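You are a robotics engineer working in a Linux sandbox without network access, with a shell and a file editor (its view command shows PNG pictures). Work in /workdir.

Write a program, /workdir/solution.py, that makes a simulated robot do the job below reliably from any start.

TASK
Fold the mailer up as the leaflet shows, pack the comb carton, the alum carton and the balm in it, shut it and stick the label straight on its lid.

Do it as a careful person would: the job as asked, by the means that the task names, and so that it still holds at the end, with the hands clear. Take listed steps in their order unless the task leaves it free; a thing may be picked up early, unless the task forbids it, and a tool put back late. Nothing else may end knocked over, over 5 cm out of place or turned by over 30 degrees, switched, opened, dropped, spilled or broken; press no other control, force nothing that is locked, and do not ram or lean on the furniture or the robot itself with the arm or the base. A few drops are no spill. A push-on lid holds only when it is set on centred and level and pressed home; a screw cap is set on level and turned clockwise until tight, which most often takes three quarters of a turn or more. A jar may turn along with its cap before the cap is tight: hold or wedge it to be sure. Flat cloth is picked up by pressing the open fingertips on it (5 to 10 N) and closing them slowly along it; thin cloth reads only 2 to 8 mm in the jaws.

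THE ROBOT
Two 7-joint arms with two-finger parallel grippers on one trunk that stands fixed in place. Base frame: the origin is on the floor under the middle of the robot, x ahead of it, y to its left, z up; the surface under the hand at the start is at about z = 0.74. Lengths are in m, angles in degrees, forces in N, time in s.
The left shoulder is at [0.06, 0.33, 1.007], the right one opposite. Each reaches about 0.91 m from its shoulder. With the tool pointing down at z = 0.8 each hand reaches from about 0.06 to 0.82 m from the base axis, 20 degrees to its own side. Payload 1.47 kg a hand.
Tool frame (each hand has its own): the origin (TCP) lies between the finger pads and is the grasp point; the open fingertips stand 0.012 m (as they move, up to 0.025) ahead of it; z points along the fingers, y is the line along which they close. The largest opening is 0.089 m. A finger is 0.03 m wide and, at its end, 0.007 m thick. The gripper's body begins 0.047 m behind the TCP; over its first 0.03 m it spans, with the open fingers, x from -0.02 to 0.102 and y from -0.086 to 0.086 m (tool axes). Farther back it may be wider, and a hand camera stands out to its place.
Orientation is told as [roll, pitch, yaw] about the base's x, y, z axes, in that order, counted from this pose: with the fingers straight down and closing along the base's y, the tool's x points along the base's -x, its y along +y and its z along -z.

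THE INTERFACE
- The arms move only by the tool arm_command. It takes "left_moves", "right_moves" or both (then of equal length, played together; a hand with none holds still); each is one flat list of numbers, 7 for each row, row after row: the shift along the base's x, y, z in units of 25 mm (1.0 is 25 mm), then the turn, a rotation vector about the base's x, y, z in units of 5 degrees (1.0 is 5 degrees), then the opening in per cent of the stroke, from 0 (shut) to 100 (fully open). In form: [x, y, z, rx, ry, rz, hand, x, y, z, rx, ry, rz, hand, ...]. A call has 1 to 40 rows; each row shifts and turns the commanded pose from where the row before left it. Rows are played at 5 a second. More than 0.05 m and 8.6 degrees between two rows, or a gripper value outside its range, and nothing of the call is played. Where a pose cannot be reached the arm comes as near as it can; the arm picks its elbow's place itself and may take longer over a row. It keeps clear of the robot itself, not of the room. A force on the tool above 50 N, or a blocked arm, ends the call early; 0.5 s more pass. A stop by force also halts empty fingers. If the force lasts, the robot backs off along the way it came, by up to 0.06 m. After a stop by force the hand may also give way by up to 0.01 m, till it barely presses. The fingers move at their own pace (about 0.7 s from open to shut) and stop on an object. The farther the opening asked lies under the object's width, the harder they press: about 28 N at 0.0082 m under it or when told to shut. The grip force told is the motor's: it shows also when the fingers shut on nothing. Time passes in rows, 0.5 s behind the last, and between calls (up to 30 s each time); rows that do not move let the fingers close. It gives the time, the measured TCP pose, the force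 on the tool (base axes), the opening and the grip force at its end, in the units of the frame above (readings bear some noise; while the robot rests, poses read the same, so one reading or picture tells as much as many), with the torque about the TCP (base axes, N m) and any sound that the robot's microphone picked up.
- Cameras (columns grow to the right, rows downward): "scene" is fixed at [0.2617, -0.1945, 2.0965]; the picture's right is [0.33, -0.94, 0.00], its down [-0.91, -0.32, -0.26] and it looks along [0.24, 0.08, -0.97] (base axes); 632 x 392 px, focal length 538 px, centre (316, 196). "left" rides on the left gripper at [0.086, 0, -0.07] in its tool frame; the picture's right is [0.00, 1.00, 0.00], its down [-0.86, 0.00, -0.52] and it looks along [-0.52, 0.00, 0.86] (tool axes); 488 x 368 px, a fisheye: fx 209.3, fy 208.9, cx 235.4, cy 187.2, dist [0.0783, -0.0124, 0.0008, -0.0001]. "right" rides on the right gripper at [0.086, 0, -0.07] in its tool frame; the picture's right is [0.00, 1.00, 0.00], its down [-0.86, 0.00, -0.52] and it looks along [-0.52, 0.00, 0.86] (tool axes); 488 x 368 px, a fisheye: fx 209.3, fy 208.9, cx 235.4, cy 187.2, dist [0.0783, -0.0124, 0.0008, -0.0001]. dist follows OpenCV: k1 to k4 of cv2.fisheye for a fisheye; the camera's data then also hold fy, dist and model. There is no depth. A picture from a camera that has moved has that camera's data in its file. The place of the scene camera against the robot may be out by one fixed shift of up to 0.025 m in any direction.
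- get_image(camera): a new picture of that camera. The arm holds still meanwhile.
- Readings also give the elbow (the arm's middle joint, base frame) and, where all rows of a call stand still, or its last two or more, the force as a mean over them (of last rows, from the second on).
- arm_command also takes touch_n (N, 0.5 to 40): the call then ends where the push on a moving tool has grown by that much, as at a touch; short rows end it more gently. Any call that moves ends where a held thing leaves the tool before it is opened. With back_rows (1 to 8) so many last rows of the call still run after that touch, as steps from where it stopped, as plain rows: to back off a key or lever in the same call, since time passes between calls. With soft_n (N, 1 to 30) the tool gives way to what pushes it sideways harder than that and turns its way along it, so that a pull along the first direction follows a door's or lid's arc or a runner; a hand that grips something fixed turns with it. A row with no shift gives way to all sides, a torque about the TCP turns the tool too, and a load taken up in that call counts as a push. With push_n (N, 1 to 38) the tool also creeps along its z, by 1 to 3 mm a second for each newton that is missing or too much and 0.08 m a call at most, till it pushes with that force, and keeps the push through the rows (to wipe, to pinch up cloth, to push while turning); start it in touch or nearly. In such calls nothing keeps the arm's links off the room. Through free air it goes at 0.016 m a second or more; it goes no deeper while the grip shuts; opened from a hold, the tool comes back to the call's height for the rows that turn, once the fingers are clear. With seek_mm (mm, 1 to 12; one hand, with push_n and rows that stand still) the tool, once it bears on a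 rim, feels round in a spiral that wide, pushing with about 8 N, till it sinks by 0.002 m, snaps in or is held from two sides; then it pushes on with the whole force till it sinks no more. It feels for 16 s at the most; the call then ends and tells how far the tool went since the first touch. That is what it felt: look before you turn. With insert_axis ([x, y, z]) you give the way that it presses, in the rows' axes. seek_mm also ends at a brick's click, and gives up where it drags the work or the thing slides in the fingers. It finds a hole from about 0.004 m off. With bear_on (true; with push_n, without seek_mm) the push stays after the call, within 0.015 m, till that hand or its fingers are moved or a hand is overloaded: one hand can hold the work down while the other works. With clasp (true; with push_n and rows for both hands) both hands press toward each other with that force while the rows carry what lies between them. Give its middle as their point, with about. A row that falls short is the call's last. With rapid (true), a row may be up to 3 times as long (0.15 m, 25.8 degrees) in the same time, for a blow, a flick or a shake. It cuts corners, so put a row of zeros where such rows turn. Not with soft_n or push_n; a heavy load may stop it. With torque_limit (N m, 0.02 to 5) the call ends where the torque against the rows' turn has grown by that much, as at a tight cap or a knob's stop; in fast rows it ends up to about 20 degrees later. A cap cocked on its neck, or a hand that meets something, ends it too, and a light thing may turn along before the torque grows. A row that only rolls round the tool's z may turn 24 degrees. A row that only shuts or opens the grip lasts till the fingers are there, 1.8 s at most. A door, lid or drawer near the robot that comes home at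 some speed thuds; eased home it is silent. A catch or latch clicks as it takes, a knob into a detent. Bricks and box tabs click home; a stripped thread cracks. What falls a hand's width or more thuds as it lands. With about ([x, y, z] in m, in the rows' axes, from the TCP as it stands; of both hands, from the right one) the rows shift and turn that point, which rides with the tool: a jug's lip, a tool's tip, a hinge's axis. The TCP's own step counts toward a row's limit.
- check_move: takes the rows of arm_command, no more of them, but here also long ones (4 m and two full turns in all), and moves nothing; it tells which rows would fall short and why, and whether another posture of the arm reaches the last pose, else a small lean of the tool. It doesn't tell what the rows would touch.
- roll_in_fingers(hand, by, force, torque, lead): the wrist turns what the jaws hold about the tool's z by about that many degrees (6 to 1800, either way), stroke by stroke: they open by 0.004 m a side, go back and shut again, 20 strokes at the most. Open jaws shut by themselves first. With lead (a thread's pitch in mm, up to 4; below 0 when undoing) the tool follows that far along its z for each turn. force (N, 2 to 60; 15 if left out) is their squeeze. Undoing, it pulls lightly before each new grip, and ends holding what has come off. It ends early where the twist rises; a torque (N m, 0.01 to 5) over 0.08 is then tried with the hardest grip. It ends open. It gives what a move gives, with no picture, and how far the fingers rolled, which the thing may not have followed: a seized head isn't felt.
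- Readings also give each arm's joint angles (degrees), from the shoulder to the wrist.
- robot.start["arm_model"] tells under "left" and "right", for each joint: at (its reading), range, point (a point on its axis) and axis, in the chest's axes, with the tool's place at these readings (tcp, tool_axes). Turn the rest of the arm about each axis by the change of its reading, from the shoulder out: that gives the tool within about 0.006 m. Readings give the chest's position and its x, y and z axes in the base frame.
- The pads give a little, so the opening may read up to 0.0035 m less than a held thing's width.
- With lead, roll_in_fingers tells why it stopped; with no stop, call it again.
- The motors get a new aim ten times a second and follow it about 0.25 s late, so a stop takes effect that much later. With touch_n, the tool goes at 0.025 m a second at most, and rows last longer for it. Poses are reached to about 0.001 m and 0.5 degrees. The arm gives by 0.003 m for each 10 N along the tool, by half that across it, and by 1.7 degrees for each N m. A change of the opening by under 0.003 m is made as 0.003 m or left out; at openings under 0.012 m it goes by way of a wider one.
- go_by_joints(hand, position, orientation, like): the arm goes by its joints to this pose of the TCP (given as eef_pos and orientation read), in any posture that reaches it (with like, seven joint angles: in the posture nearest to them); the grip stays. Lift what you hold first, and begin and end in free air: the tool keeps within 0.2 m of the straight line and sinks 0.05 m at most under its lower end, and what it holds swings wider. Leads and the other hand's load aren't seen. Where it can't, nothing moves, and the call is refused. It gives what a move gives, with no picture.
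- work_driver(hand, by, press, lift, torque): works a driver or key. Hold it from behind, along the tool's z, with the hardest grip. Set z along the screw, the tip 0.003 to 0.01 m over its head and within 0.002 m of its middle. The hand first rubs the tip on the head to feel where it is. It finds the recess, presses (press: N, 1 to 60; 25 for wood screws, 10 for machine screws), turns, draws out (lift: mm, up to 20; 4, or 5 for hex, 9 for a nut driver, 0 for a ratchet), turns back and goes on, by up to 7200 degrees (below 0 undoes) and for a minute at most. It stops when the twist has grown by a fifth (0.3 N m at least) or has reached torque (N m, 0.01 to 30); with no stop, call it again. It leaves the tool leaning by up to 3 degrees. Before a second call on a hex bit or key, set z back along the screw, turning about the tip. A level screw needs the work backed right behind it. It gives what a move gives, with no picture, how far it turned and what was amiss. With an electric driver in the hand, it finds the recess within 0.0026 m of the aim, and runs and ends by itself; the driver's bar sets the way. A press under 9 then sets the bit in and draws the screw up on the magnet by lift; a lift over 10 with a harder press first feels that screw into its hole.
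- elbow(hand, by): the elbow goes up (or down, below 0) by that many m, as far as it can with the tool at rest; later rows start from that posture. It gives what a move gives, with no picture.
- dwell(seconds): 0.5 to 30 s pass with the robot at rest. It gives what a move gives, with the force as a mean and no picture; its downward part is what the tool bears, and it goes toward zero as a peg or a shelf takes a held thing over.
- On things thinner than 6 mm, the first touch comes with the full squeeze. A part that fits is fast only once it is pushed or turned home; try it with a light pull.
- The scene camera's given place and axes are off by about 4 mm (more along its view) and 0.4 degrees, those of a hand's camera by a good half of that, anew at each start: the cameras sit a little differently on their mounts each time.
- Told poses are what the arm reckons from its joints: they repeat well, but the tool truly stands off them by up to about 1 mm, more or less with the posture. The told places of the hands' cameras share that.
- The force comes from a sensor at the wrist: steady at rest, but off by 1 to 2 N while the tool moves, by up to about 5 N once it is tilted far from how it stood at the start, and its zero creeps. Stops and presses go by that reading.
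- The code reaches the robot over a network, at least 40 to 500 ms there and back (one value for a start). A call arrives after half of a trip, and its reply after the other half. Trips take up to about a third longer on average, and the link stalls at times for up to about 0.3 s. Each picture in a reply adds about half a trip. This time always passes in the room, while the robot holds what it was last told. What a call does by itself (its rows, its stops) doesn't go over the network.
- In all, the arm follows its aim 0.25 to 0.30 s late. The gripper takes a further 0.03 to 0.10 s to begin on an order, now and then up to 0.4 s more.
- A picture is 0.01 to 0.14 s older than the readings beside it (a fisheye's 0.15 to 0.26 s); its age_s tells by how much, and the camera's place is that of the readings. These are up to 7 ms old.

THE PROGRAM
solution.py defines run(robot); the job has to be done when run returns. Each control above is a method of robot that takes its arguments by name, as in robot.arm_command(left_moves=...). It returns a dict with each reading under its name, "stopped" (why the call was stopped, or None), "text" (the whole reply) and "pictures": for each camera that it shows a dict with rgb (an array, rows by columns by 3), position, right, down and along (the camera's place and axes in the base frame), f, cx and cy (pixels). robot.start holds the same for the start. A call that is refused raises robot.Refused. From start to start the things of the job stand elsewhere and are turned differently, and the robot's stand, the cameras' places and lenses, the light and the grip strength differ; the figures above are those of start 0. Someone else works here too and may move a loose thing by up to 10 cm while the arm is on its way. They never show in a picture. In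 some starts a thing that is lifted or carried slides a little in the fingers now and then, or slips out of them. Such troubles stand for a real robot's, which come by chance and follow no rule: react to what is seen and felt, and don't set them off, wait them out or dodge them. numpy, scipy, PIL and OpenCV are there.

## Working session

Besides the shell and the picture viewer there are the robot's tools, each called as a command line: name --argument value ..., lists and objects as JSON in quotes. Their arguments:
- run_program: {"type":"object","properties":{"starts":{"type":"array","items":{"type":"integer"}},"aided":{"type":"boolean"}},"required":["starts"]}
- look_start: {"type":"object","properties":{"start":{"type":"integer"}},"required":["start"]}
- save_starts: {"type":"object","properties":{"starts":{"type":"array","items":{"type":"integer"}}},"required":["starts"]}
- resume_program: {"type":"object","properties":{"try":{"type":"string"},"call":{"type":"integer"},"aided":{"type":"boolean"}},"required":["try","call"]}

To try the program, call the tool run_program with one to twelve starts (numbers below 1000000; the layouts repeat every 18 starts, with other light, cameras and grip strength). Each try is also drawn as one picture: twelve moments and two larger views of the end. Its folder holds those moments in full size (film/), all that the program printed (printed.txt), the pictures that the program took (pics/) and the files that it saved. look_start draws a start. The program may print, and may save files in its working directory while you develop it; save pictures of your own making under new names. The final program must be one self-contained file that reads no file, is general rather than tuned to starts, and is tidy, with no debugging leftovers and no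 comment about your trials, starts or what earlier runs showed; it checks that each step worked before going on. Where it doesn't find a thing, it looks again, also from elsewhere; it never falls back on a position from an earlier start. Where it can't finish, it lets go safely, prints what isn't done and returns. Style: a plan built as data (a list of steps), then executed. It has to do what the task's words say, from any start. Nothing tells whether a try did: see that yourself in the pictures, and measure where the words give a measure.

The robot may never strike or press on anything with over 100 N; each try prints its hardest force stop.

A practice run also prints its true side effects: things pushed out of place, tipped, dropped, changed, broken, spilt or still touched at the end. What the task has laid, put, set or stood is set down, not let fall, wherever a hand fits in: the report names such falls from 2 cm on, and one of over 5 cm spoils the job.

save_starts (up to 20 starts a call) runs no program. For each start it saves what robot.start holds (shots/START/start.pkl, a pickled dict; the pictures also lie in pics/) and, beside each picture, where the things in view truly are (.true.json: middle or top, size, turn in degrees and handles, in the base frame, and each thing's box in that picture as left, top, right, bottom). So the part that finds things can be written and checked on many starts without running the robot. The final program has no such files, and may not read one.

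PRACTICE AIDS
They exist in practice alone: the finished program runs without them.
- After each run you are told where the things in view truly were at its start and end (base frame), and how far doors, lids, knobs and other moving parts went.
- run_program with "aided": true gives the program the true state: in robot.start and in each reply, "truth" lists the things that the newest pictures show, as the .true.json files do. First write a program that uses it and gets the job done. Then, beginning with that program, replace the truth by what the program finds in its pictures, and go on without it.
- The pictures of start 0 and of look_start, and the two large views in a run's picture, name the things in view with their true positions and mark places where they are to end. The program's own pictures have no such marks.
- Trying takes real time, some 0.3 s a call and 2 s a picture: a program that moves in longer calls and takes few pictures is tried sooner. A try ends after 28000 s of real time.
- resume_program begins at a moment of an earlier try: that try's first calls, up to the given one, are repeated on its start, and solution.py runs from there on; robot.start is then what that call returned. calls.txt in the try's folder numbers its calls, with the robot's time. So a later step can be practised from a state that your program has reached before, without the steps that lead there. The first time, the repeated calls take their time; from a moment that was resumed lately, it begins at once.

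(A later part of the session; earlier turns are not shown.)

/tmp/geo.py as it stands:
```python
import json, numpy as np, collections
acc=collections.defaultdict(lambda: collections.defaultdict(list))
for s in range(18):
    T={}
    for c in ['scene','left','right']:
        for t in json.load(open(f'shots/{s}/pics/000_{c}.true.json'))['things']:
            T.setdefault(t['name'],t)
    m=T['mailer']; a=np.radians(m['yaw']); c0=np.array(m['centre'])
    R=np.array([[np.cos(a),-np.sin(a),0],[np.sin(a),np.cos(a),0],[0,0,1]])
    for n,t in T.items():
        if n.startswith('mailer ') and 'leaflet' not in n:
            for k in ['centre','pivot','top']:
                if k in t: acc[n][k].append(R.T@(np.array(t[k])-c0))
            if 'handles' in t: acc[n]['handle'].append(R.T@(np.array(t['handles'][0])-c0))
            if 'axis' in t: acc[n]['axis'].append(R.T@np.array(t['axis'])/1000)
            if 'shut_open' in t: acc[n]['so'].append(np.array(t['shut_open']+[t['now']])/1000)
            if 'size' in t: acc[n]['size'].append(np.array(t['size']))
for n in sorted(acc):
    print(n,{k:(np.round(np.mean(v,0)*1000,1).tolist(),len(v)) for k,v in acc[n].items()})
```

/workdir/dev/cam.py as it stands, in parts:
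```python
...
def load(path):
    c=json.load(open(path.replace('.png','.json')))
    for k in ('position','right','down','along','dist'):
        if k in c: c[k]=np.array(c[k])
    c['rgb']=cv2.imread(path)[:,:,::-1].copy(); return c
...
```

```bash
cd /workdir; ls; ls dev runs; cat dev/lib0.py
```

```text
dev
pics
runs
shots
solution.py
start0
dev:
cam.py
e1.py
e2.py
e3.py
e4.py
e5.py
e6.py
e7.py
geo.py
last
lib0.py
und.py

runs:
002_start2
003_start1
004_start17
005_start17
006_start17
007_start17
008_start17
009_start17
010_start17
011_start17
012_start17
013_start12
import numpy as np, cv2, pickle
from scipy.spatial.transform import Rotation as Rot, Slerp
_LOG=open('log.txt','w')
def log(*a,**k): print(*a,**k,file=_LOG,flush=True)
R0=np.diag([-1.,1.,-1.])
def rpy2R(o): return Rot.from_euler('xyz',o,degrees=True).as_matrix()@R0
def R2rpy(R): return Rot.from_matrix(R@R0.T).as_euler('xyz',degrees=True)
def unit(v): v=np.array(v,float); return v/np.linalg.norm(v)
def rot(ax,deg): return Rot.from_rotvec(unit(ax)*np.radians(deg)).as_matrix()
H=('left','right')
class Bot:
    def __init__(s,robot):
        s.r=robot; s.last=robot.start; s.p={}; s.R={}; s.g={}
        for h in H:
            s.sync(h); s.g[h]=min(100,robot.start[h+'_opening']/0.0888*100)
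    def pos(s,h): return np.array(s.last[h+'_eef_pos'])
    def ori(s,h): return rpy2R(s.last[h+'_orientation'])
    def F(s,h): return np.array(s.last[h+'_contact_force'])
    def sync(s,h): s.p[h]=s.pos(h); s.R[h]=s.ori(h)
    def rows(s,paths,step=0.045,ang=8.):
        n=len(next(iter(paths.values())))
        cur={h:(s.p[h],s.R[h],s.g[h]) for h in paths}
        out={h:[] for h in paths}
        for i in range(n):
            tg={}; k=1
            for h in paths:
                w=paths[h][i]; p,R,g=[c if x is None else x for x,c in zip(w,cur[h])]
                p=np.array(p,float); rv=Rot.from_matrix(R@cur[h][1].T).as_rotvec(degrees=True)
                tg[h]=(p,R,g,p-cur[h][0],rv)
                k=max(k,int(np.ceil(np.linalg.norm(p-cur[h][0])/step-1e-6)),int(np.ceil(np.linalg.norm(rv)/ang-1e-6)))
            for h in paths:
                p,R,g,d,rv=tg[h]
                for j in range(k): out[h].append(list(d/k/0.025)+list(rv/k/5)+[float(g)])
                cur[h]=(p,R,g)
        return out,cur
    def move(s,step=0.045,ang=8.,left=None,right=None,**kw):
        paths={h:w for h,w in (('left',left),('right',right)) if w}
        out,cur=s.rows(paths,step,ang)
        n=len(next(iter(out.values())))
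        for a in range(0,n,40):
            s.last=s.r.arm_command(**{h+'_moves':[float(x) for r in out[h][a:a+40] for x in r] for h in out},**kw)
            if s.last['stopped']: break
        for h in paths: s.p[h],s.R[h],s.g[h]=cur[h]
        if s.last['stopped']:
            log('STOP',s.last['stopped'][:70])
            for h in paths: s.sync(h)
        for h in paths:
            if np.linalg.norm(s.pos(h)-s.p[h])>0.008 or Rot.from_matrix(s.ori(h)@s.R[h].T).magnitude()>0.05:
                log('SHORT',h,np.round((s.pos(h)-s.p[h])*1000,1),np.round(np.degrees(Rot.from_matrix(s.ori(h)@s.R[h].T).magnitude()),1),[l for l in s.last['text'].split('\n') if ':' not in l[:28]]); s.sync(h)
        return s.last
    def say(s,tag=''):
        log(tag,'t',s.last['time'],*[f"{h[0]} p{np.round(s.pos(h),4).tolist()} err{np.round((s.pos(h)-s.p[h])*1000,1).tolist()} o{s.last[h+'_orientation']} F{s.last[h+'_contact_force']} op{s.last[h+'_opening']} gf{s.last[h+'_gripper_force']}\n" for h in H],end='')
    def pic(s,c):
        r=s.r.get_image(camera=c)
        return r['pictures'][c] if 'pictures' in r else r[c]
def campose(pos,along,right):
    """tool pose that puts the hand camera at pos"""
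    a=unit(along); r=unit(np.array(right)-a*np.dot(a,right)); d=np.cross(a,r)
    Cw=np.array([r,d,a]).T
    at=unit([-0.5176,0,0.8557]); rt=np.array([0,1.,0]); Ct=np.array([rt,np.cross(at,rt),at]).T
    R=Cw@Ct.T
    return np.array(pos)-R@np.array([0.086,0,-0.07]),R
Z=np.array([0,0,1.])
def tipz(g):
    c=(g/100*0.0888/2+0.026-0.035)/0.055
    return 0.059098+0.055*np.sqrt(1-c*c)+0.061-0.150
def axes(z,x):
    z=unit(z); x=unit(np.array(x)-z*np.dot(z,x)); return np.array([x,np.cross(z,x),z]).T
class Frame:
    def __init__(s,c,yaw):
        s.c=np.array([c[0],c[1],0.74]); s.R=rot(Z,yaw); s.yaw=yaw
    def P(s,p): return s.c+s.R@(np.array(p,float)/1000)
    def inv(s,p): return s.R.T@(np.array(p)-s.c)*1000
    def W(s,p,R,g=0,off=(0,0,0)):
        """waypoint: fingertip middle (+off, mm, tool axes) at p (mm, mailer frame)"""
        Rw=s.R@R
        return (s.P(p)-Rw@(np.array(off)/1000+[0,0,tipz(g)]),Rw,g)
def truth(r): return {t['name']:t for t in r['truth']}
def angles(b,tag='',pic=None):
    T=truth(b.last)
    for c in (pic or []):
        T.update(truth(b.r.get_image(camera=c)))
    m=T.get('mailer')
    log(tag,'t',b.last['time'],m and (m['centre'],m['yaw'],m['tilt']),' '.join(''.join(w[0] for w in n.split()[1:])+'='+str(t['now']) for n,t in sorted(T.items()) if 'now' in t and abs(t['now'])>0.25),'FL',b.last['left_contact_force'],'FR',b.last['right_contact_force'],[l for l in b.last['text'].split('\n') if 'sound' in l or 'hear' in l])
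    return T

def tip(b,M,h): return M.inv(b.pos(h)+b.ori(h)[:,2]*tipz(b.last[h+'_opening']/0.0888*100))
def nudge(b,h,d,**kw): return b.move(**{h:[(b.p[h]+np.array(d)/1000,None,None)]},**kw)

def bear(b,h,n):
    try: b.move(**{h:[(None,None,None)]*6},push_n=n,bear_on=True,insert_axis=[0,0,-1])
    except b.r.Refused as e:
        log('refused',e); b.move(**{h:[(None,None,None)]*6},push_n=n,bear_on=True)
    log([l for l in b.last['text'].split('\n') if ':' not in l[:28]])
```

```bash
cd /workdir; cat dev/geo.py; cat dev/e7.py; cat dev/cam.py
```

```text
"""offline geometry: gripper, mailer, arm"""
import numpy as np, cv2, pickle
from scipy.spatial import cKDTree, ConvexHull
from scipy.spatial.transform import Rotation as Rot
def unit(v): v=np.array(v,float); return v/np.linalg.norm(v)
def rot(ax,deg): return Rot.from_rotvec(unit(ax)*np.radians(deg)).as_matrix()
def tipz_mm(w):
    c=(w/2+26-35)/55; return 59.1+55*np.sqrt(1-c*c)+61-150
def box(x,y,z): return np.array([[a,b,c] for a in x for b in y for c in z],float)
def prism(yz,hx): return np.array([[s*hx,y,z] for y,z in yz for s in (-1,1)],float)
def cyl(r,z0,z1): return np.array([[r*np.cos(a),r*np.sin(a),z] for a in np.arange(12)*np.pi/6 for z in (z0,z1)])
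def gripper(w):
    h=w/2; zt=tipz_mm(w); q=np.arccos((h-9)/55)-np.arctan2(42.039,35.465)
    e=np.array([35,-91])+54*np.array([np.cos(q+0.436),np.sin(q+0.436)])
    P={}
    for s,n in ((1,'+'),(-1,'-')):
        m=np.array([1,s,1])
        P['tip'+n]=box((-15,15),(h,h+7),(zt-11,zt))*m
        P['pad'+n]=box((-15,15),(h,h+13),(zt-42,zt-11))*m
        P['link'+n]=prism([(h+1,zt-42),(h+13,zt-42),(h+31,zt-58),(e[0]+2,e[1]+2),(e[0],e[1]-8),(35,-91),(14,-76)],12)*m
    P['body']=np.vstack([box((-21,21),(-51,51),(-47,)),box((-28,28),(-52,52),(-85,)),box((-36,36),(-44,44),(-148,))])
    P['cam']=box((-15,15),(-15,15),(-26,0))@rot([0,1,0],-31).T+[86,0,-70]
    P['stalk']=np.vstack([box((33,35),(-6,6),(-128,-116)),box((88,90),(-6,6),(-92,-80))])
    P['bbox']=box((-57,-30),(-13,13),(-120,-80))
    P['flange']=cyl(40,-150,-290)
    return P
def surf(V,step=4):
    H=ConvexHull(V,qhull_options='QJ'); out=[]
    for a,b,c in V[H.simplices]:
        n=int(max(np.linalg.norm(b-a),np.linalg.norm(c-a),np.linalg.norm(c-b))/step)+1
        i,j=np.meshgrid(np.arange(n+1),np.arange(n+1)); k=i+j<=n
        out.append(a+np.outer(i[k]/n,b-a)+np.outer(j[k]/n,c-a))
    P=np.vstack(out); _,ix=np.unique(np.round(P/step*1.5),axis=0,return_index=True)
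    return np.vstack([V,P[ix]])
_C={}
def cloud(w):
    w=int(round(w))
    if w not in _C:
        G=gripper(w); S=[surf(v,3 if k[:3] in('tip','pad') else 6) for k,v in G.items()]
        _C[w]=(np.vstack(S),np.concatenate([[k]*len(s) for k,s in zip(G,S)]))
    return _C[w]
def mir(p): return [(-u,v) for u,v in p]
EAR=[(80,47),(116,47),(118.5,50),(118.5,92),(95,107),(80,107)]
WING=[(72.2,112),(90,115),(103,122),(116,133),(128,148),(128,167),(72.2,187)]
PANELS={'floor':(None,None,None,[(-83.2,-43.5),(83.2,-43.5),(83.2,43.5),(-83.2,43.5)]),
 'fw':('floor',(0,-43.5),(-1,0),[(-80,-43.5),(80,-43.5),(80,-110),(-80,-110)]),
 'bw':('floor',(0,43.5),(1,0),[(-80,43.5),(80,43.5),(80,108.6),(-80,108.6)]),
 'l':('bw',(0,108.6),(1,0),[(-73,108.6),(73,108.6),(73,193),(-73,193)]),
 'tf':('l',(0,192.1),(1,0),[(-68,192.1),(68,192.1),(68,236),(62,248),(50,253),(-50,253),(-62,248),(-68,236)])}
for s,n in ((1,'r'),(-1,'l')):
    f=lambda p,t=1:[(s*u,t*v) for u,v in p]
    PANELS[n+'fe']=('fw',(s*80,0),(0,-s),f(EAR,-1)); PANELS[n+'be']=('bw',(s*80,0),(0,-s),f(EAR))
    PANELS[n+'lw']=('l',(s*72.2,0),(0,-s),f(WING))
    PANELS[n+'ow']=('floor',(s*83.2,0),(0,-s),f([(83.2,-45),(148.2,-45),(148.2,45),(83.2,45)]))
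    PANELS[n+'wt']=(n+'ow',(s*148.2,0),(0,-s),f([(148.2,-41.5),(155.2,-41.5),(155.2,41.5),(148.2,41.5)]))
    PANELS[n+'iw']=(n+'wt',(s*155.2,0),(0,-s),f([(155.2,-41.5),(218.5,-38.3),(218.5,38.3),(155.2,41.5)]))
def frames(A):
    F={}
    for n,(par,o,ax,poly) in PANELS.items():
        if par is None: F[n]=(np.eye(3),np.zeros(3)); continue
        R=rot([*ax,0],A.get(n,0)); o=np.array([*o,1.5]); Rp,tp=F[par]
        F[n]=(Rp@R,Rp@(o-R@o)+tp)
    return F
def slabs(A):
    return {n:np.array([[u,v,z] for u,v in PANELS[n][3] for z in (0,3)])@R.T+t for n,(R,t) in frames(A).items()}
_EQ={n:ConvexHull(np.array(p[3],float)).equations for n,p in PANELS.items()}
def clear(A,hand):
    """hand=(tcp mm, R, opening mm) in mailer frame -> {panel:(dist,part)}"""
    p,R,w=hand; C,names=cloud(w); W=C@R.T+p; out={}
    i=W[:,2].argmin(); out['table']=(round(W[i,2],1),str(names[i]))
    for n,(Rn,t) in frames(A).items():
        L=(W-t)@Rn; d2=(L[:,:2]@_EQ[n][:,:2].T+_EQ[n][:,2]).max(1); dz=np.abs(L[:,2]-1.5)-1.5
        d=np.where((d2>0)|(dz>0),np.hypot(np.maximum(d2,0),np.maximum(dz,0)),np.maximum(d2,dz)); i=d.argmin()
        out[n]=(round(d[i],1),str(names[i]))
    return out
def hand_gap(a,b):
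    (Ca,na),(Cb,nb)=cloud(a[2]),cloud(b[2]); d,j=cKDTree(Ca@a[1].T+a[0]).query(Cb@b[1].T+b[0]); i=d.argmin()
    return round(d[i],1),str(na[j[i]]),str(nb[i])
def render(A,hands,view=(-60,30),size=420,span=440,centre=(0,20,70)):
    az,el=np.radians(view); f=-np.array([np.cos(el)*np.cos(az),np.cos(el)*np.sin(az),np.sin(el)]); r=unit(np.cross(f,[0,0,1])); d=np.cross(f,r)
    im=np.full((size,size,3),235,np.uint8); zb=np.full((size,size),1e9); S=[(V,(110,160,200)) for V in slabs(A).values()]
    for k,(p,R,w) in enumerate(hands):
        for n,V in gripper(w).items():
            S.append((V@R.T+p,((90,90,90) if n not in('body','flange') else ((230,190,170),(170,230,190))[k])))
    yy,xx=np.mgrid[:size,:size]
    for V,col in S:
        Hh=ConvexHull(V,qhull_options='QJ'); Q=(V-centre)@np.array([r,d,f]).T; Q[:,:2]=Q[:,:2]*size/span+size/2
        for s,e in zip(Hh.simplices,Hh.equations):
            if e[:3]@f>-0.02: continue
            T=Q[s]; x0,y0=np.clip(np.floor(T[:,:2].min(0)).astype(int),0,size); x1,y1=np.clip(np.ceil(T[:,:2].max(0)).astype(int)+1,0,size)
            Mx=np.c_[T[:,:2],np.ones(3)]
            if abs(np.linalg.det(Mx))<1e-3 or x1<=x0 or y1<=y0: continue
            B=np.stack([xx[y0:y1,x0:x1],yy[y0:y1,x0:x1],np.ones((y1-y0,x1-x0))],-1)@np.linalg.inv(Mx)
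            z=B@T[:,2]; m=(B.min(-1)>-1e-6)&(z<zb[y0:y1,x0:x1]); zb[y0:y1,x0:x1][m]=z[m]
            im[y0:y1,x0:x1][m]=np.array(col)*(0.7+0.3*(e[:3]@unit([0.3,-0.5,0.8])))
    ed=(np.abs(cv2.Laplacian(np.minimum(zb,2000),cv2.CV_64F))>4); im[ed]=im[ed]//2
    return im
class Arm:
    def __init__(s,h):
        m=pickle.load(open('/workdir/shots/0/start.pkl','rb'))['arm_model'][h]
        s.at=np.array(m['at']); s.lim=np.array(m['range']); s.pt=np.array(m['point'])+[0,0,1.007]; s.ax=np.array([unit(a) for a in m['axis']])
        s.tcp=np.array(m['tcp'])+[0,0,1.007]; s.R=np.array(m['tool_axes']).T; s.K=[np.cross(np.eye(3),a) for a in s.ax]
    def fk(s,q):
        R=np.eye(3); t=np.zeros(3); P=[]; Ax=[]
        for i in range(7):
            P.append(R@s.pt[i]+t); Ax.append(R@s.ax[i]); a=np.radians(q[i]-s.at[i]); K=s.K[i]; Ri=np.eye(3)+np.sin(a)*K+(1-np.cos(a))*K@K
            t=R@(s.pt[i]-Ri@s.pt[i])+t; R=R@Ri
        return R@s.tcp+t,R@s.R,np.array(P),np.array(Ax)
    def ik(s,p,R,q,it=60):
        q=np.array(q,float); mid=s.lim.mean(1); half=(s.lim[:,1]-s.lim[:,0])/2
        for k in range(it):
            pc,Rc,P,Ax=s.fk(q); e=np.r_[p-pc,0.2*Rot.from_matrix(R@Rc.T).as_rotvec()]
            if np.linalg.norm(e)<2e-4 and k>3: break
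            J=np.vstack([np.cross(Ax,pc-P).T,0.2*Ax.T]); Jp=J.T@np.linalg.inv(J@J.T+2e-4*np.eye(6))
            dq=Jp@e-(np.eye(7)-Jp@J)@(((q-mid)/half)**5)*(0.1 if k<it-15 else 0)
            dq*=min(1,0.25/np.abs(dq).max()); q=np.clip(q+np.degrees(dq),s.lim[:,0]+2,s.lim[:,1]-2)
        return q,np.linalg.norm(e)
def run(robot):
    b=Bot(robot)
    m=truth(robot.start)['mailer']; M=Frame(m['centre'],m['yaw'])
    RL=axes([0,-np.sin(.7),-np.cos(.7)],[1,0,0])
    def RR(t): t=np.radians(t); return axes([0,np.sin(t),-np.cos(t)],[-1,0,0])
    G=30; U=26
    def E(v,z,t,g=G): return M.W([U,v,z],RR(t),g,off=(0,-g*0.444,0))
    def edge(): 
        g=b.last['right_opening']; return np.round(M.inv(b.pos('right')+b.ori('right')@[0,-g/2,tipz(g/0.0888*100)]),1)
    def HL(z): return M.W([U-6,34,z],RL,0,off=(0,-7*np.sign(RL[2,1]),0))
    b.move(left=[HL(150),HL(6)],right=[E(-122,150,8),E(-122,5,8)])
    b.move(left=[HL(-2)],touch_n=3,step=0.001); bear(b,'left',15); b.say()
    b.move(right=[E(-122,-5,8)],touch_n=2,step=0.001); z0=edge()[2]; log(edge())
    m=angles(b,'z',['right'])['mailer']; M=Frame(m['centre'],m['yaw'])
    b.move(right=[E(-122,z0+0.2,8),E(-113,z0+0.2,8)]); log(edge())
    for k in range(4):
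        b.move(right=[(None,None,None)]*6,push_n=4,insert_axis=list(M.R@[0,1,0])); b.sync('right'); log(edge());angles(b,'push')
        if b.F('right')@M.R[:,1]<-2.5: break
    for th0,th in [(0,4),(4,10),(10,20),(20,35),(35,50)]:
        t0,t=np.radians([th0,th]); tm=(t0+t)/2
        d=67*np.array([0,-np.cos(t)+np.cos(t0),np.sin(t)-np.sin(t0)])
        nudge(b,'right',M.R@d,step=0.002,push_n=4,insert_axis=list(M.R@[0,np.cos(tm),-np.sin(tm)])); b.sync('right'); log(edge());angles(b,'up')
    nudge(b,'right',M.R@[0,-8,10]); nudge(b,'right',M.R@[0,-40,0]); m=angles(b,'rel')['mailer']; M=Frame(m['centre'],m['yaw'])
    RP=axes([0,np.sin(.3),-np.cos(.3)],[0,-1,0])
    def C(v,z): return M.W([U,v,z],RP,0,off=(-15,0,0))
    def push(th):
        t=np.radians(th)
        if th<=73:
            e=np.array([0,-43.5-66.5*np.cos(t)-1.5*np.sin(t),1.5+66.5*np.sin(t)-1.5*np.cos(t)])+RP[:,2]*9
            return C(e[1],e[2])
        return C(-43.5-57.5*np.cos(t)-1.5*np.sin(t),1.5+57.5*np.sin(t)-1.5*np.cos(t))
    b.move(right=[C(-125,60),C(-125,13)]); angles(b,'free')
    lo=20
    for top in [60,90,120,140,150,160,170,174]:
        b.move(right=[push(a) for a in np.linspace(lo,top,int((top-lo)/5)+1)]); angles(b,f'at {top}')
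        b.move(right=[push(a) for a in np.linspace(top,lo,int((top-lo)/5)+1)]); angles(b,'rel')
    b.last=robot.dwell(seconds=30); angles(b,'rel30')
import cv2, numpy as np, json
def load(path):
    c=json.load(open(path.replace('.png','.json')))
    for k in ('position','right','down','along','dist'):
        if k in c: c[k]=np.array(c[k])
    c['rgb']=cv2.imread(path)[:,:,::-1].copy(); return c
def project(c,P):
    d=np.asarray(P,float)-c['position']; x,y,z=d@c['right'],d@c['down'],d@c['along']
    if 'dist' in c:
        r=np.hypot(x,y); t=np.arctan2(r,z); k=c['dist']; t2=t*t
        s=t*(1+t2*(k[0]+t2*(k[1]+t2*(k[2]+t2*k[3]))))/np.maximum(r,1e-9)
        return np.stack([c['cx']+c['f']*x*s,c['cy']+c['fy']*y*s],-1)
    return np.stack([c['cx']+c['f']*x/z,c['cy']+c['f']*y/z],-1)
def rays(c,px):
    px=np.asarray(px,float); x=(px[...,0]-c['cx'])/c['f']; y=(px[...,1]-c['cy'])/c.get('fy',c['f'])
    z=np.ones_like(x)
    if 'dist' in c:
        rd=np.hypot(x,y); t=rd.copy(); k=c['dist']
        for _ in range(12):
            t2=t*t; t=rd/(1+t2*(k[0]+t2*(k[1]+t2*(k[2]+t2*k[3]))))
        s=np.sin(t)/np.maximum(rd,1e-9); x,y,z=x*s,y*s,np.cos(t)
    return x[...,None]*c['right']+y[...,None]*c['down']+z[...,None]*c['along']
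def plane(c,o,u,v,ur,vr,res=0.0005):
    U,V=np.meshgrid(np.arange(ur[0],ur[1],res),np.arange(vr[1],vr[0],-res))
    P=np.array(o)+U[...,None]*np.array(u)+V[...,None]*np.array(v)
    m=project(c,P).astype(np.float32)
    return cv2.remap(c['rgb'],m[...,0],m[...,1],cv2.INTER_CUBIC)
def grid(im,ur,vr,res,step=0.02):
    im=im.copy(); ov=im.copy()
    for a in np.arange(np.ceil(ur[0]/step)*step,ur[1],step):
        x=int(round((a-ur[0])/res)); cv2.line(ov,(x,0),(x,im.shape[0]),(255,255,255),1); cv2.putText(im,str(int(round(a*1000))),(x+1,12),0,0.4,(255,255,0),1)
    for a in np.arange(np.ceil(vr[0]/step)*step,vr[1],step):
        y=int(round((vr[1]-a)/res)); cv2.line(ov,(0,y),(im.shape[1],y),(255,255,255),1); cv2.putText(im,str(int(round(a*1000))),(0,y-1),0,0.4,(255,255,0),1)
    return cv2.addWeighted(im,0.75,ov,0.25,0)
def save(p,rgb): cv2.imwrite(p,np.ascontiguousarray(rgb[:,:,::-1]))
```

View /workdir/start0/pics/000_scene.png

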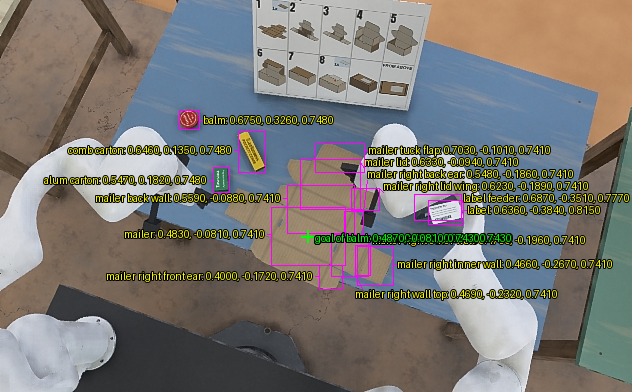

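```bash
cd /workdir; ls pics | head -50; ls runs/002_start2/pics runs/003_start1/pics | head -60; ls /tmp/*.png 2>/dev/null | head -40; python -c "
import json
d=json.load(open('shots/0/pics/000_scene.true.json')) if __import__('os').path.exists('shots/0/pics/000_scene.true.json') else None
print(json.dumps(d)[:5000])
"; ls shots/0 shots/0/pics
```

```text
runs/002_start2/pics:
000_left.json
000_left.png
000_right.json
000_right.png
000_scene.json
000_scene.png

runs/003_start1/pics:
000_left.json
000_left.png
000_right.json
000_right.png
000_scene.json
000_scene.png
002_scene.json
002_scene.png
004_right.json
004_right.png
006_right.json
006_right.png
009_right.json
009_right.png
011_right.json
011_right.png
013_right.json
013_right.png
016_right.json
016_right.png
019_right.json
019_right.png
022_right.json
022_right.png
024_right.json
024_right.png
/tmp/a.png
/tmp/b.png
/tmp/m0.png
/tmp/m1.png
/tmp/m2.png
/tmp/u004.png
/tmp/u006.png
/tmp/u009.png
/tmp/u011.png
/tmp/u013.png
/tmp/u016.png
/tmp/u019.png
/tmp/u022.png
/tmp/u024.png
{"time_s": 0.0, "things": [{"name": "mailer", "centre": [0.483, -0.081, 0.741], "size": [0.166, 0.087, 0.003], "yaw": -95.0, "tilt": 0, "foot_top_z": [0.74, 0.743], "box": [271, 207, 345, 265]}, {"name": "comb carton", "centre": [0.646, 0.135, 0.748], "size": [0.11, 0.028, 0.016], "yaw": -134.0, "tilt": 0, "foot_top_z": [0.74, 0.755], "box": [238, 131, 265, 172]}, {"name": "mailer inside", "top": [0.487, -0.081, 0.743], "size": [0.122, 0.06], "yaw": -95.0}, {"name": "alum carton", "centre": [0.547, 0.182, 0.748], "size": [0.06, 0.036, 0.016], "yaw": 24.0, "tilt": 0, "foot_top_z": [0.74, 0.755], "box": [213, 167, 229, 192]}, {"name": "balm", "centre": [0.675, 0.326, 0.748], "size": [0.053, 0.053, 0.016], "yaw": 46.0, "tilt": 0, "foot_top_z": [0.74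, 0.755], "box": [179, 110, 199, 129]}, {"name": "label", "centre": [0.636, -0.384, 0.815], "size": [0.076, 0.044, 0.0], "yaw": -57.0, "tilt": 0, "foot_top_z": [0.815, 0.816], "box": [428, 200, 463, 224]}, {"name": "mailer right lid wing", "centre": [0.623, -0.189, 0.741], "handles": [[0.628, -0.214, 0.741]], "moves": "turns", "axis": [-1.0, 0.09, 0.0], "pivot": [0.625, -0.166, 0.741], "now": 0.0, "shut_open": [90.0, 0.0], "box": [351, 188, 379, 210]}, {"name": "mailer right back ear", "centre": [0.548, -0.186, 0.741], "handles": [[0.544, -0.198, 0.741]], "moves": "turns", "axis": [-1.0, 0.09, 0.0], "pivot": [0.552, -0.167, 0.741], "now": 0.0, "shut_open": [90.0, 0.0], "box": [344, 211, 363, 238]}, {"name": "mailer right outer wall", "centre": [0.473, -0.196, 0.741], "moves": "turns", "axis": [-1.0, 0.09, 0.0], "pivot": [0.476, -0.163, 0.741], "now": -0.0, "shut_open": [90.0, 0.0], "box": [331, 234, 368, 276]}, {"name": "mailer lid", "centre": [0.633, -0.094, 0.741], "moves": "turns", "axis": [-0.09, -1.0, 0.0], "pivot": [0.591, -0.09, 0.741], "now": -0.0, "shut_open": [90.0, 0.0], "box": [300, 159, 360, 209]}, {"name": "label feeder", "centre": [0.687, -0.351, 0.777], "size": [0.12, 0.118, 0.075], "yaw": -57.0, "tilt": 0, "foot_top_z": [0.74, 0.815], "box": [414, 194, 461, 220]}, {"name": "mailer back wall", "centre": [0.559, -0.088, 0.741], "moves": "turns", "axis": [-0.09, -1.0, 0.0], "pivot": [0.527, -0.085, 0.741], "now": -0.0, "shut_open": [90.0, 0.0], "box": [287, 185, 354, 233]}, {"name": "mailer right wall top", "centre": [0.469, -0.232, 0.741], "moves": "turns", "axis": [-1.0, 0.09, 0.0], "pivot": [0.47, -0.228, 0.741], "now": -0.0, "shut_open": [90.0, 0.0], "box": [355, 245, 370, 275]}, {"name": "mailer right inner wall", "centre": [0.466, -0.267, 0.741], "handles":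 [[0.464, -0.291, 0.741]], "moves": "turns", "axis": [-1.0, 0.09, 0.0], "pivot": [0.469, -0.235, 0.741], "now": -0.0, "shut_open": [90.0, 0.0], "box": [357, 246, 393, 285]}, {"name": "mailer tuck flap", "centre": [0.703, -0.101, 0.741], "handles": [[0.725, -0.103, 0.741]], "moves": "turns", "axis": [-0.09, -1.0, 0.0], "pivot": [0.675, -0.098, 0.741], "now": -0.0, "shut_open": [90.0, 0.0], "box": [315, 143, 364, 172]}, {"name": "mailer right front ear", "centre": [0.4, -0.172, 0.741], "handles": [[0.403, -0.185, 0.741]], "moves": "turns", "axis": [-1.0, 0.09, 0.0], "pivot": [0.4, -0.153, 0.741], "now": -0.0, "shut_open": [90.0, 0.0], "box": [319, 265, 342, 289]}]}
shots/0:
pics
start.pkl

shots/0/pics:
000_left.json
000_left.png
000_left.true.json
000_right.json
000_right.png
000_right.true.json
000_scene.json
000_scene.png
000_scene.true.json
```

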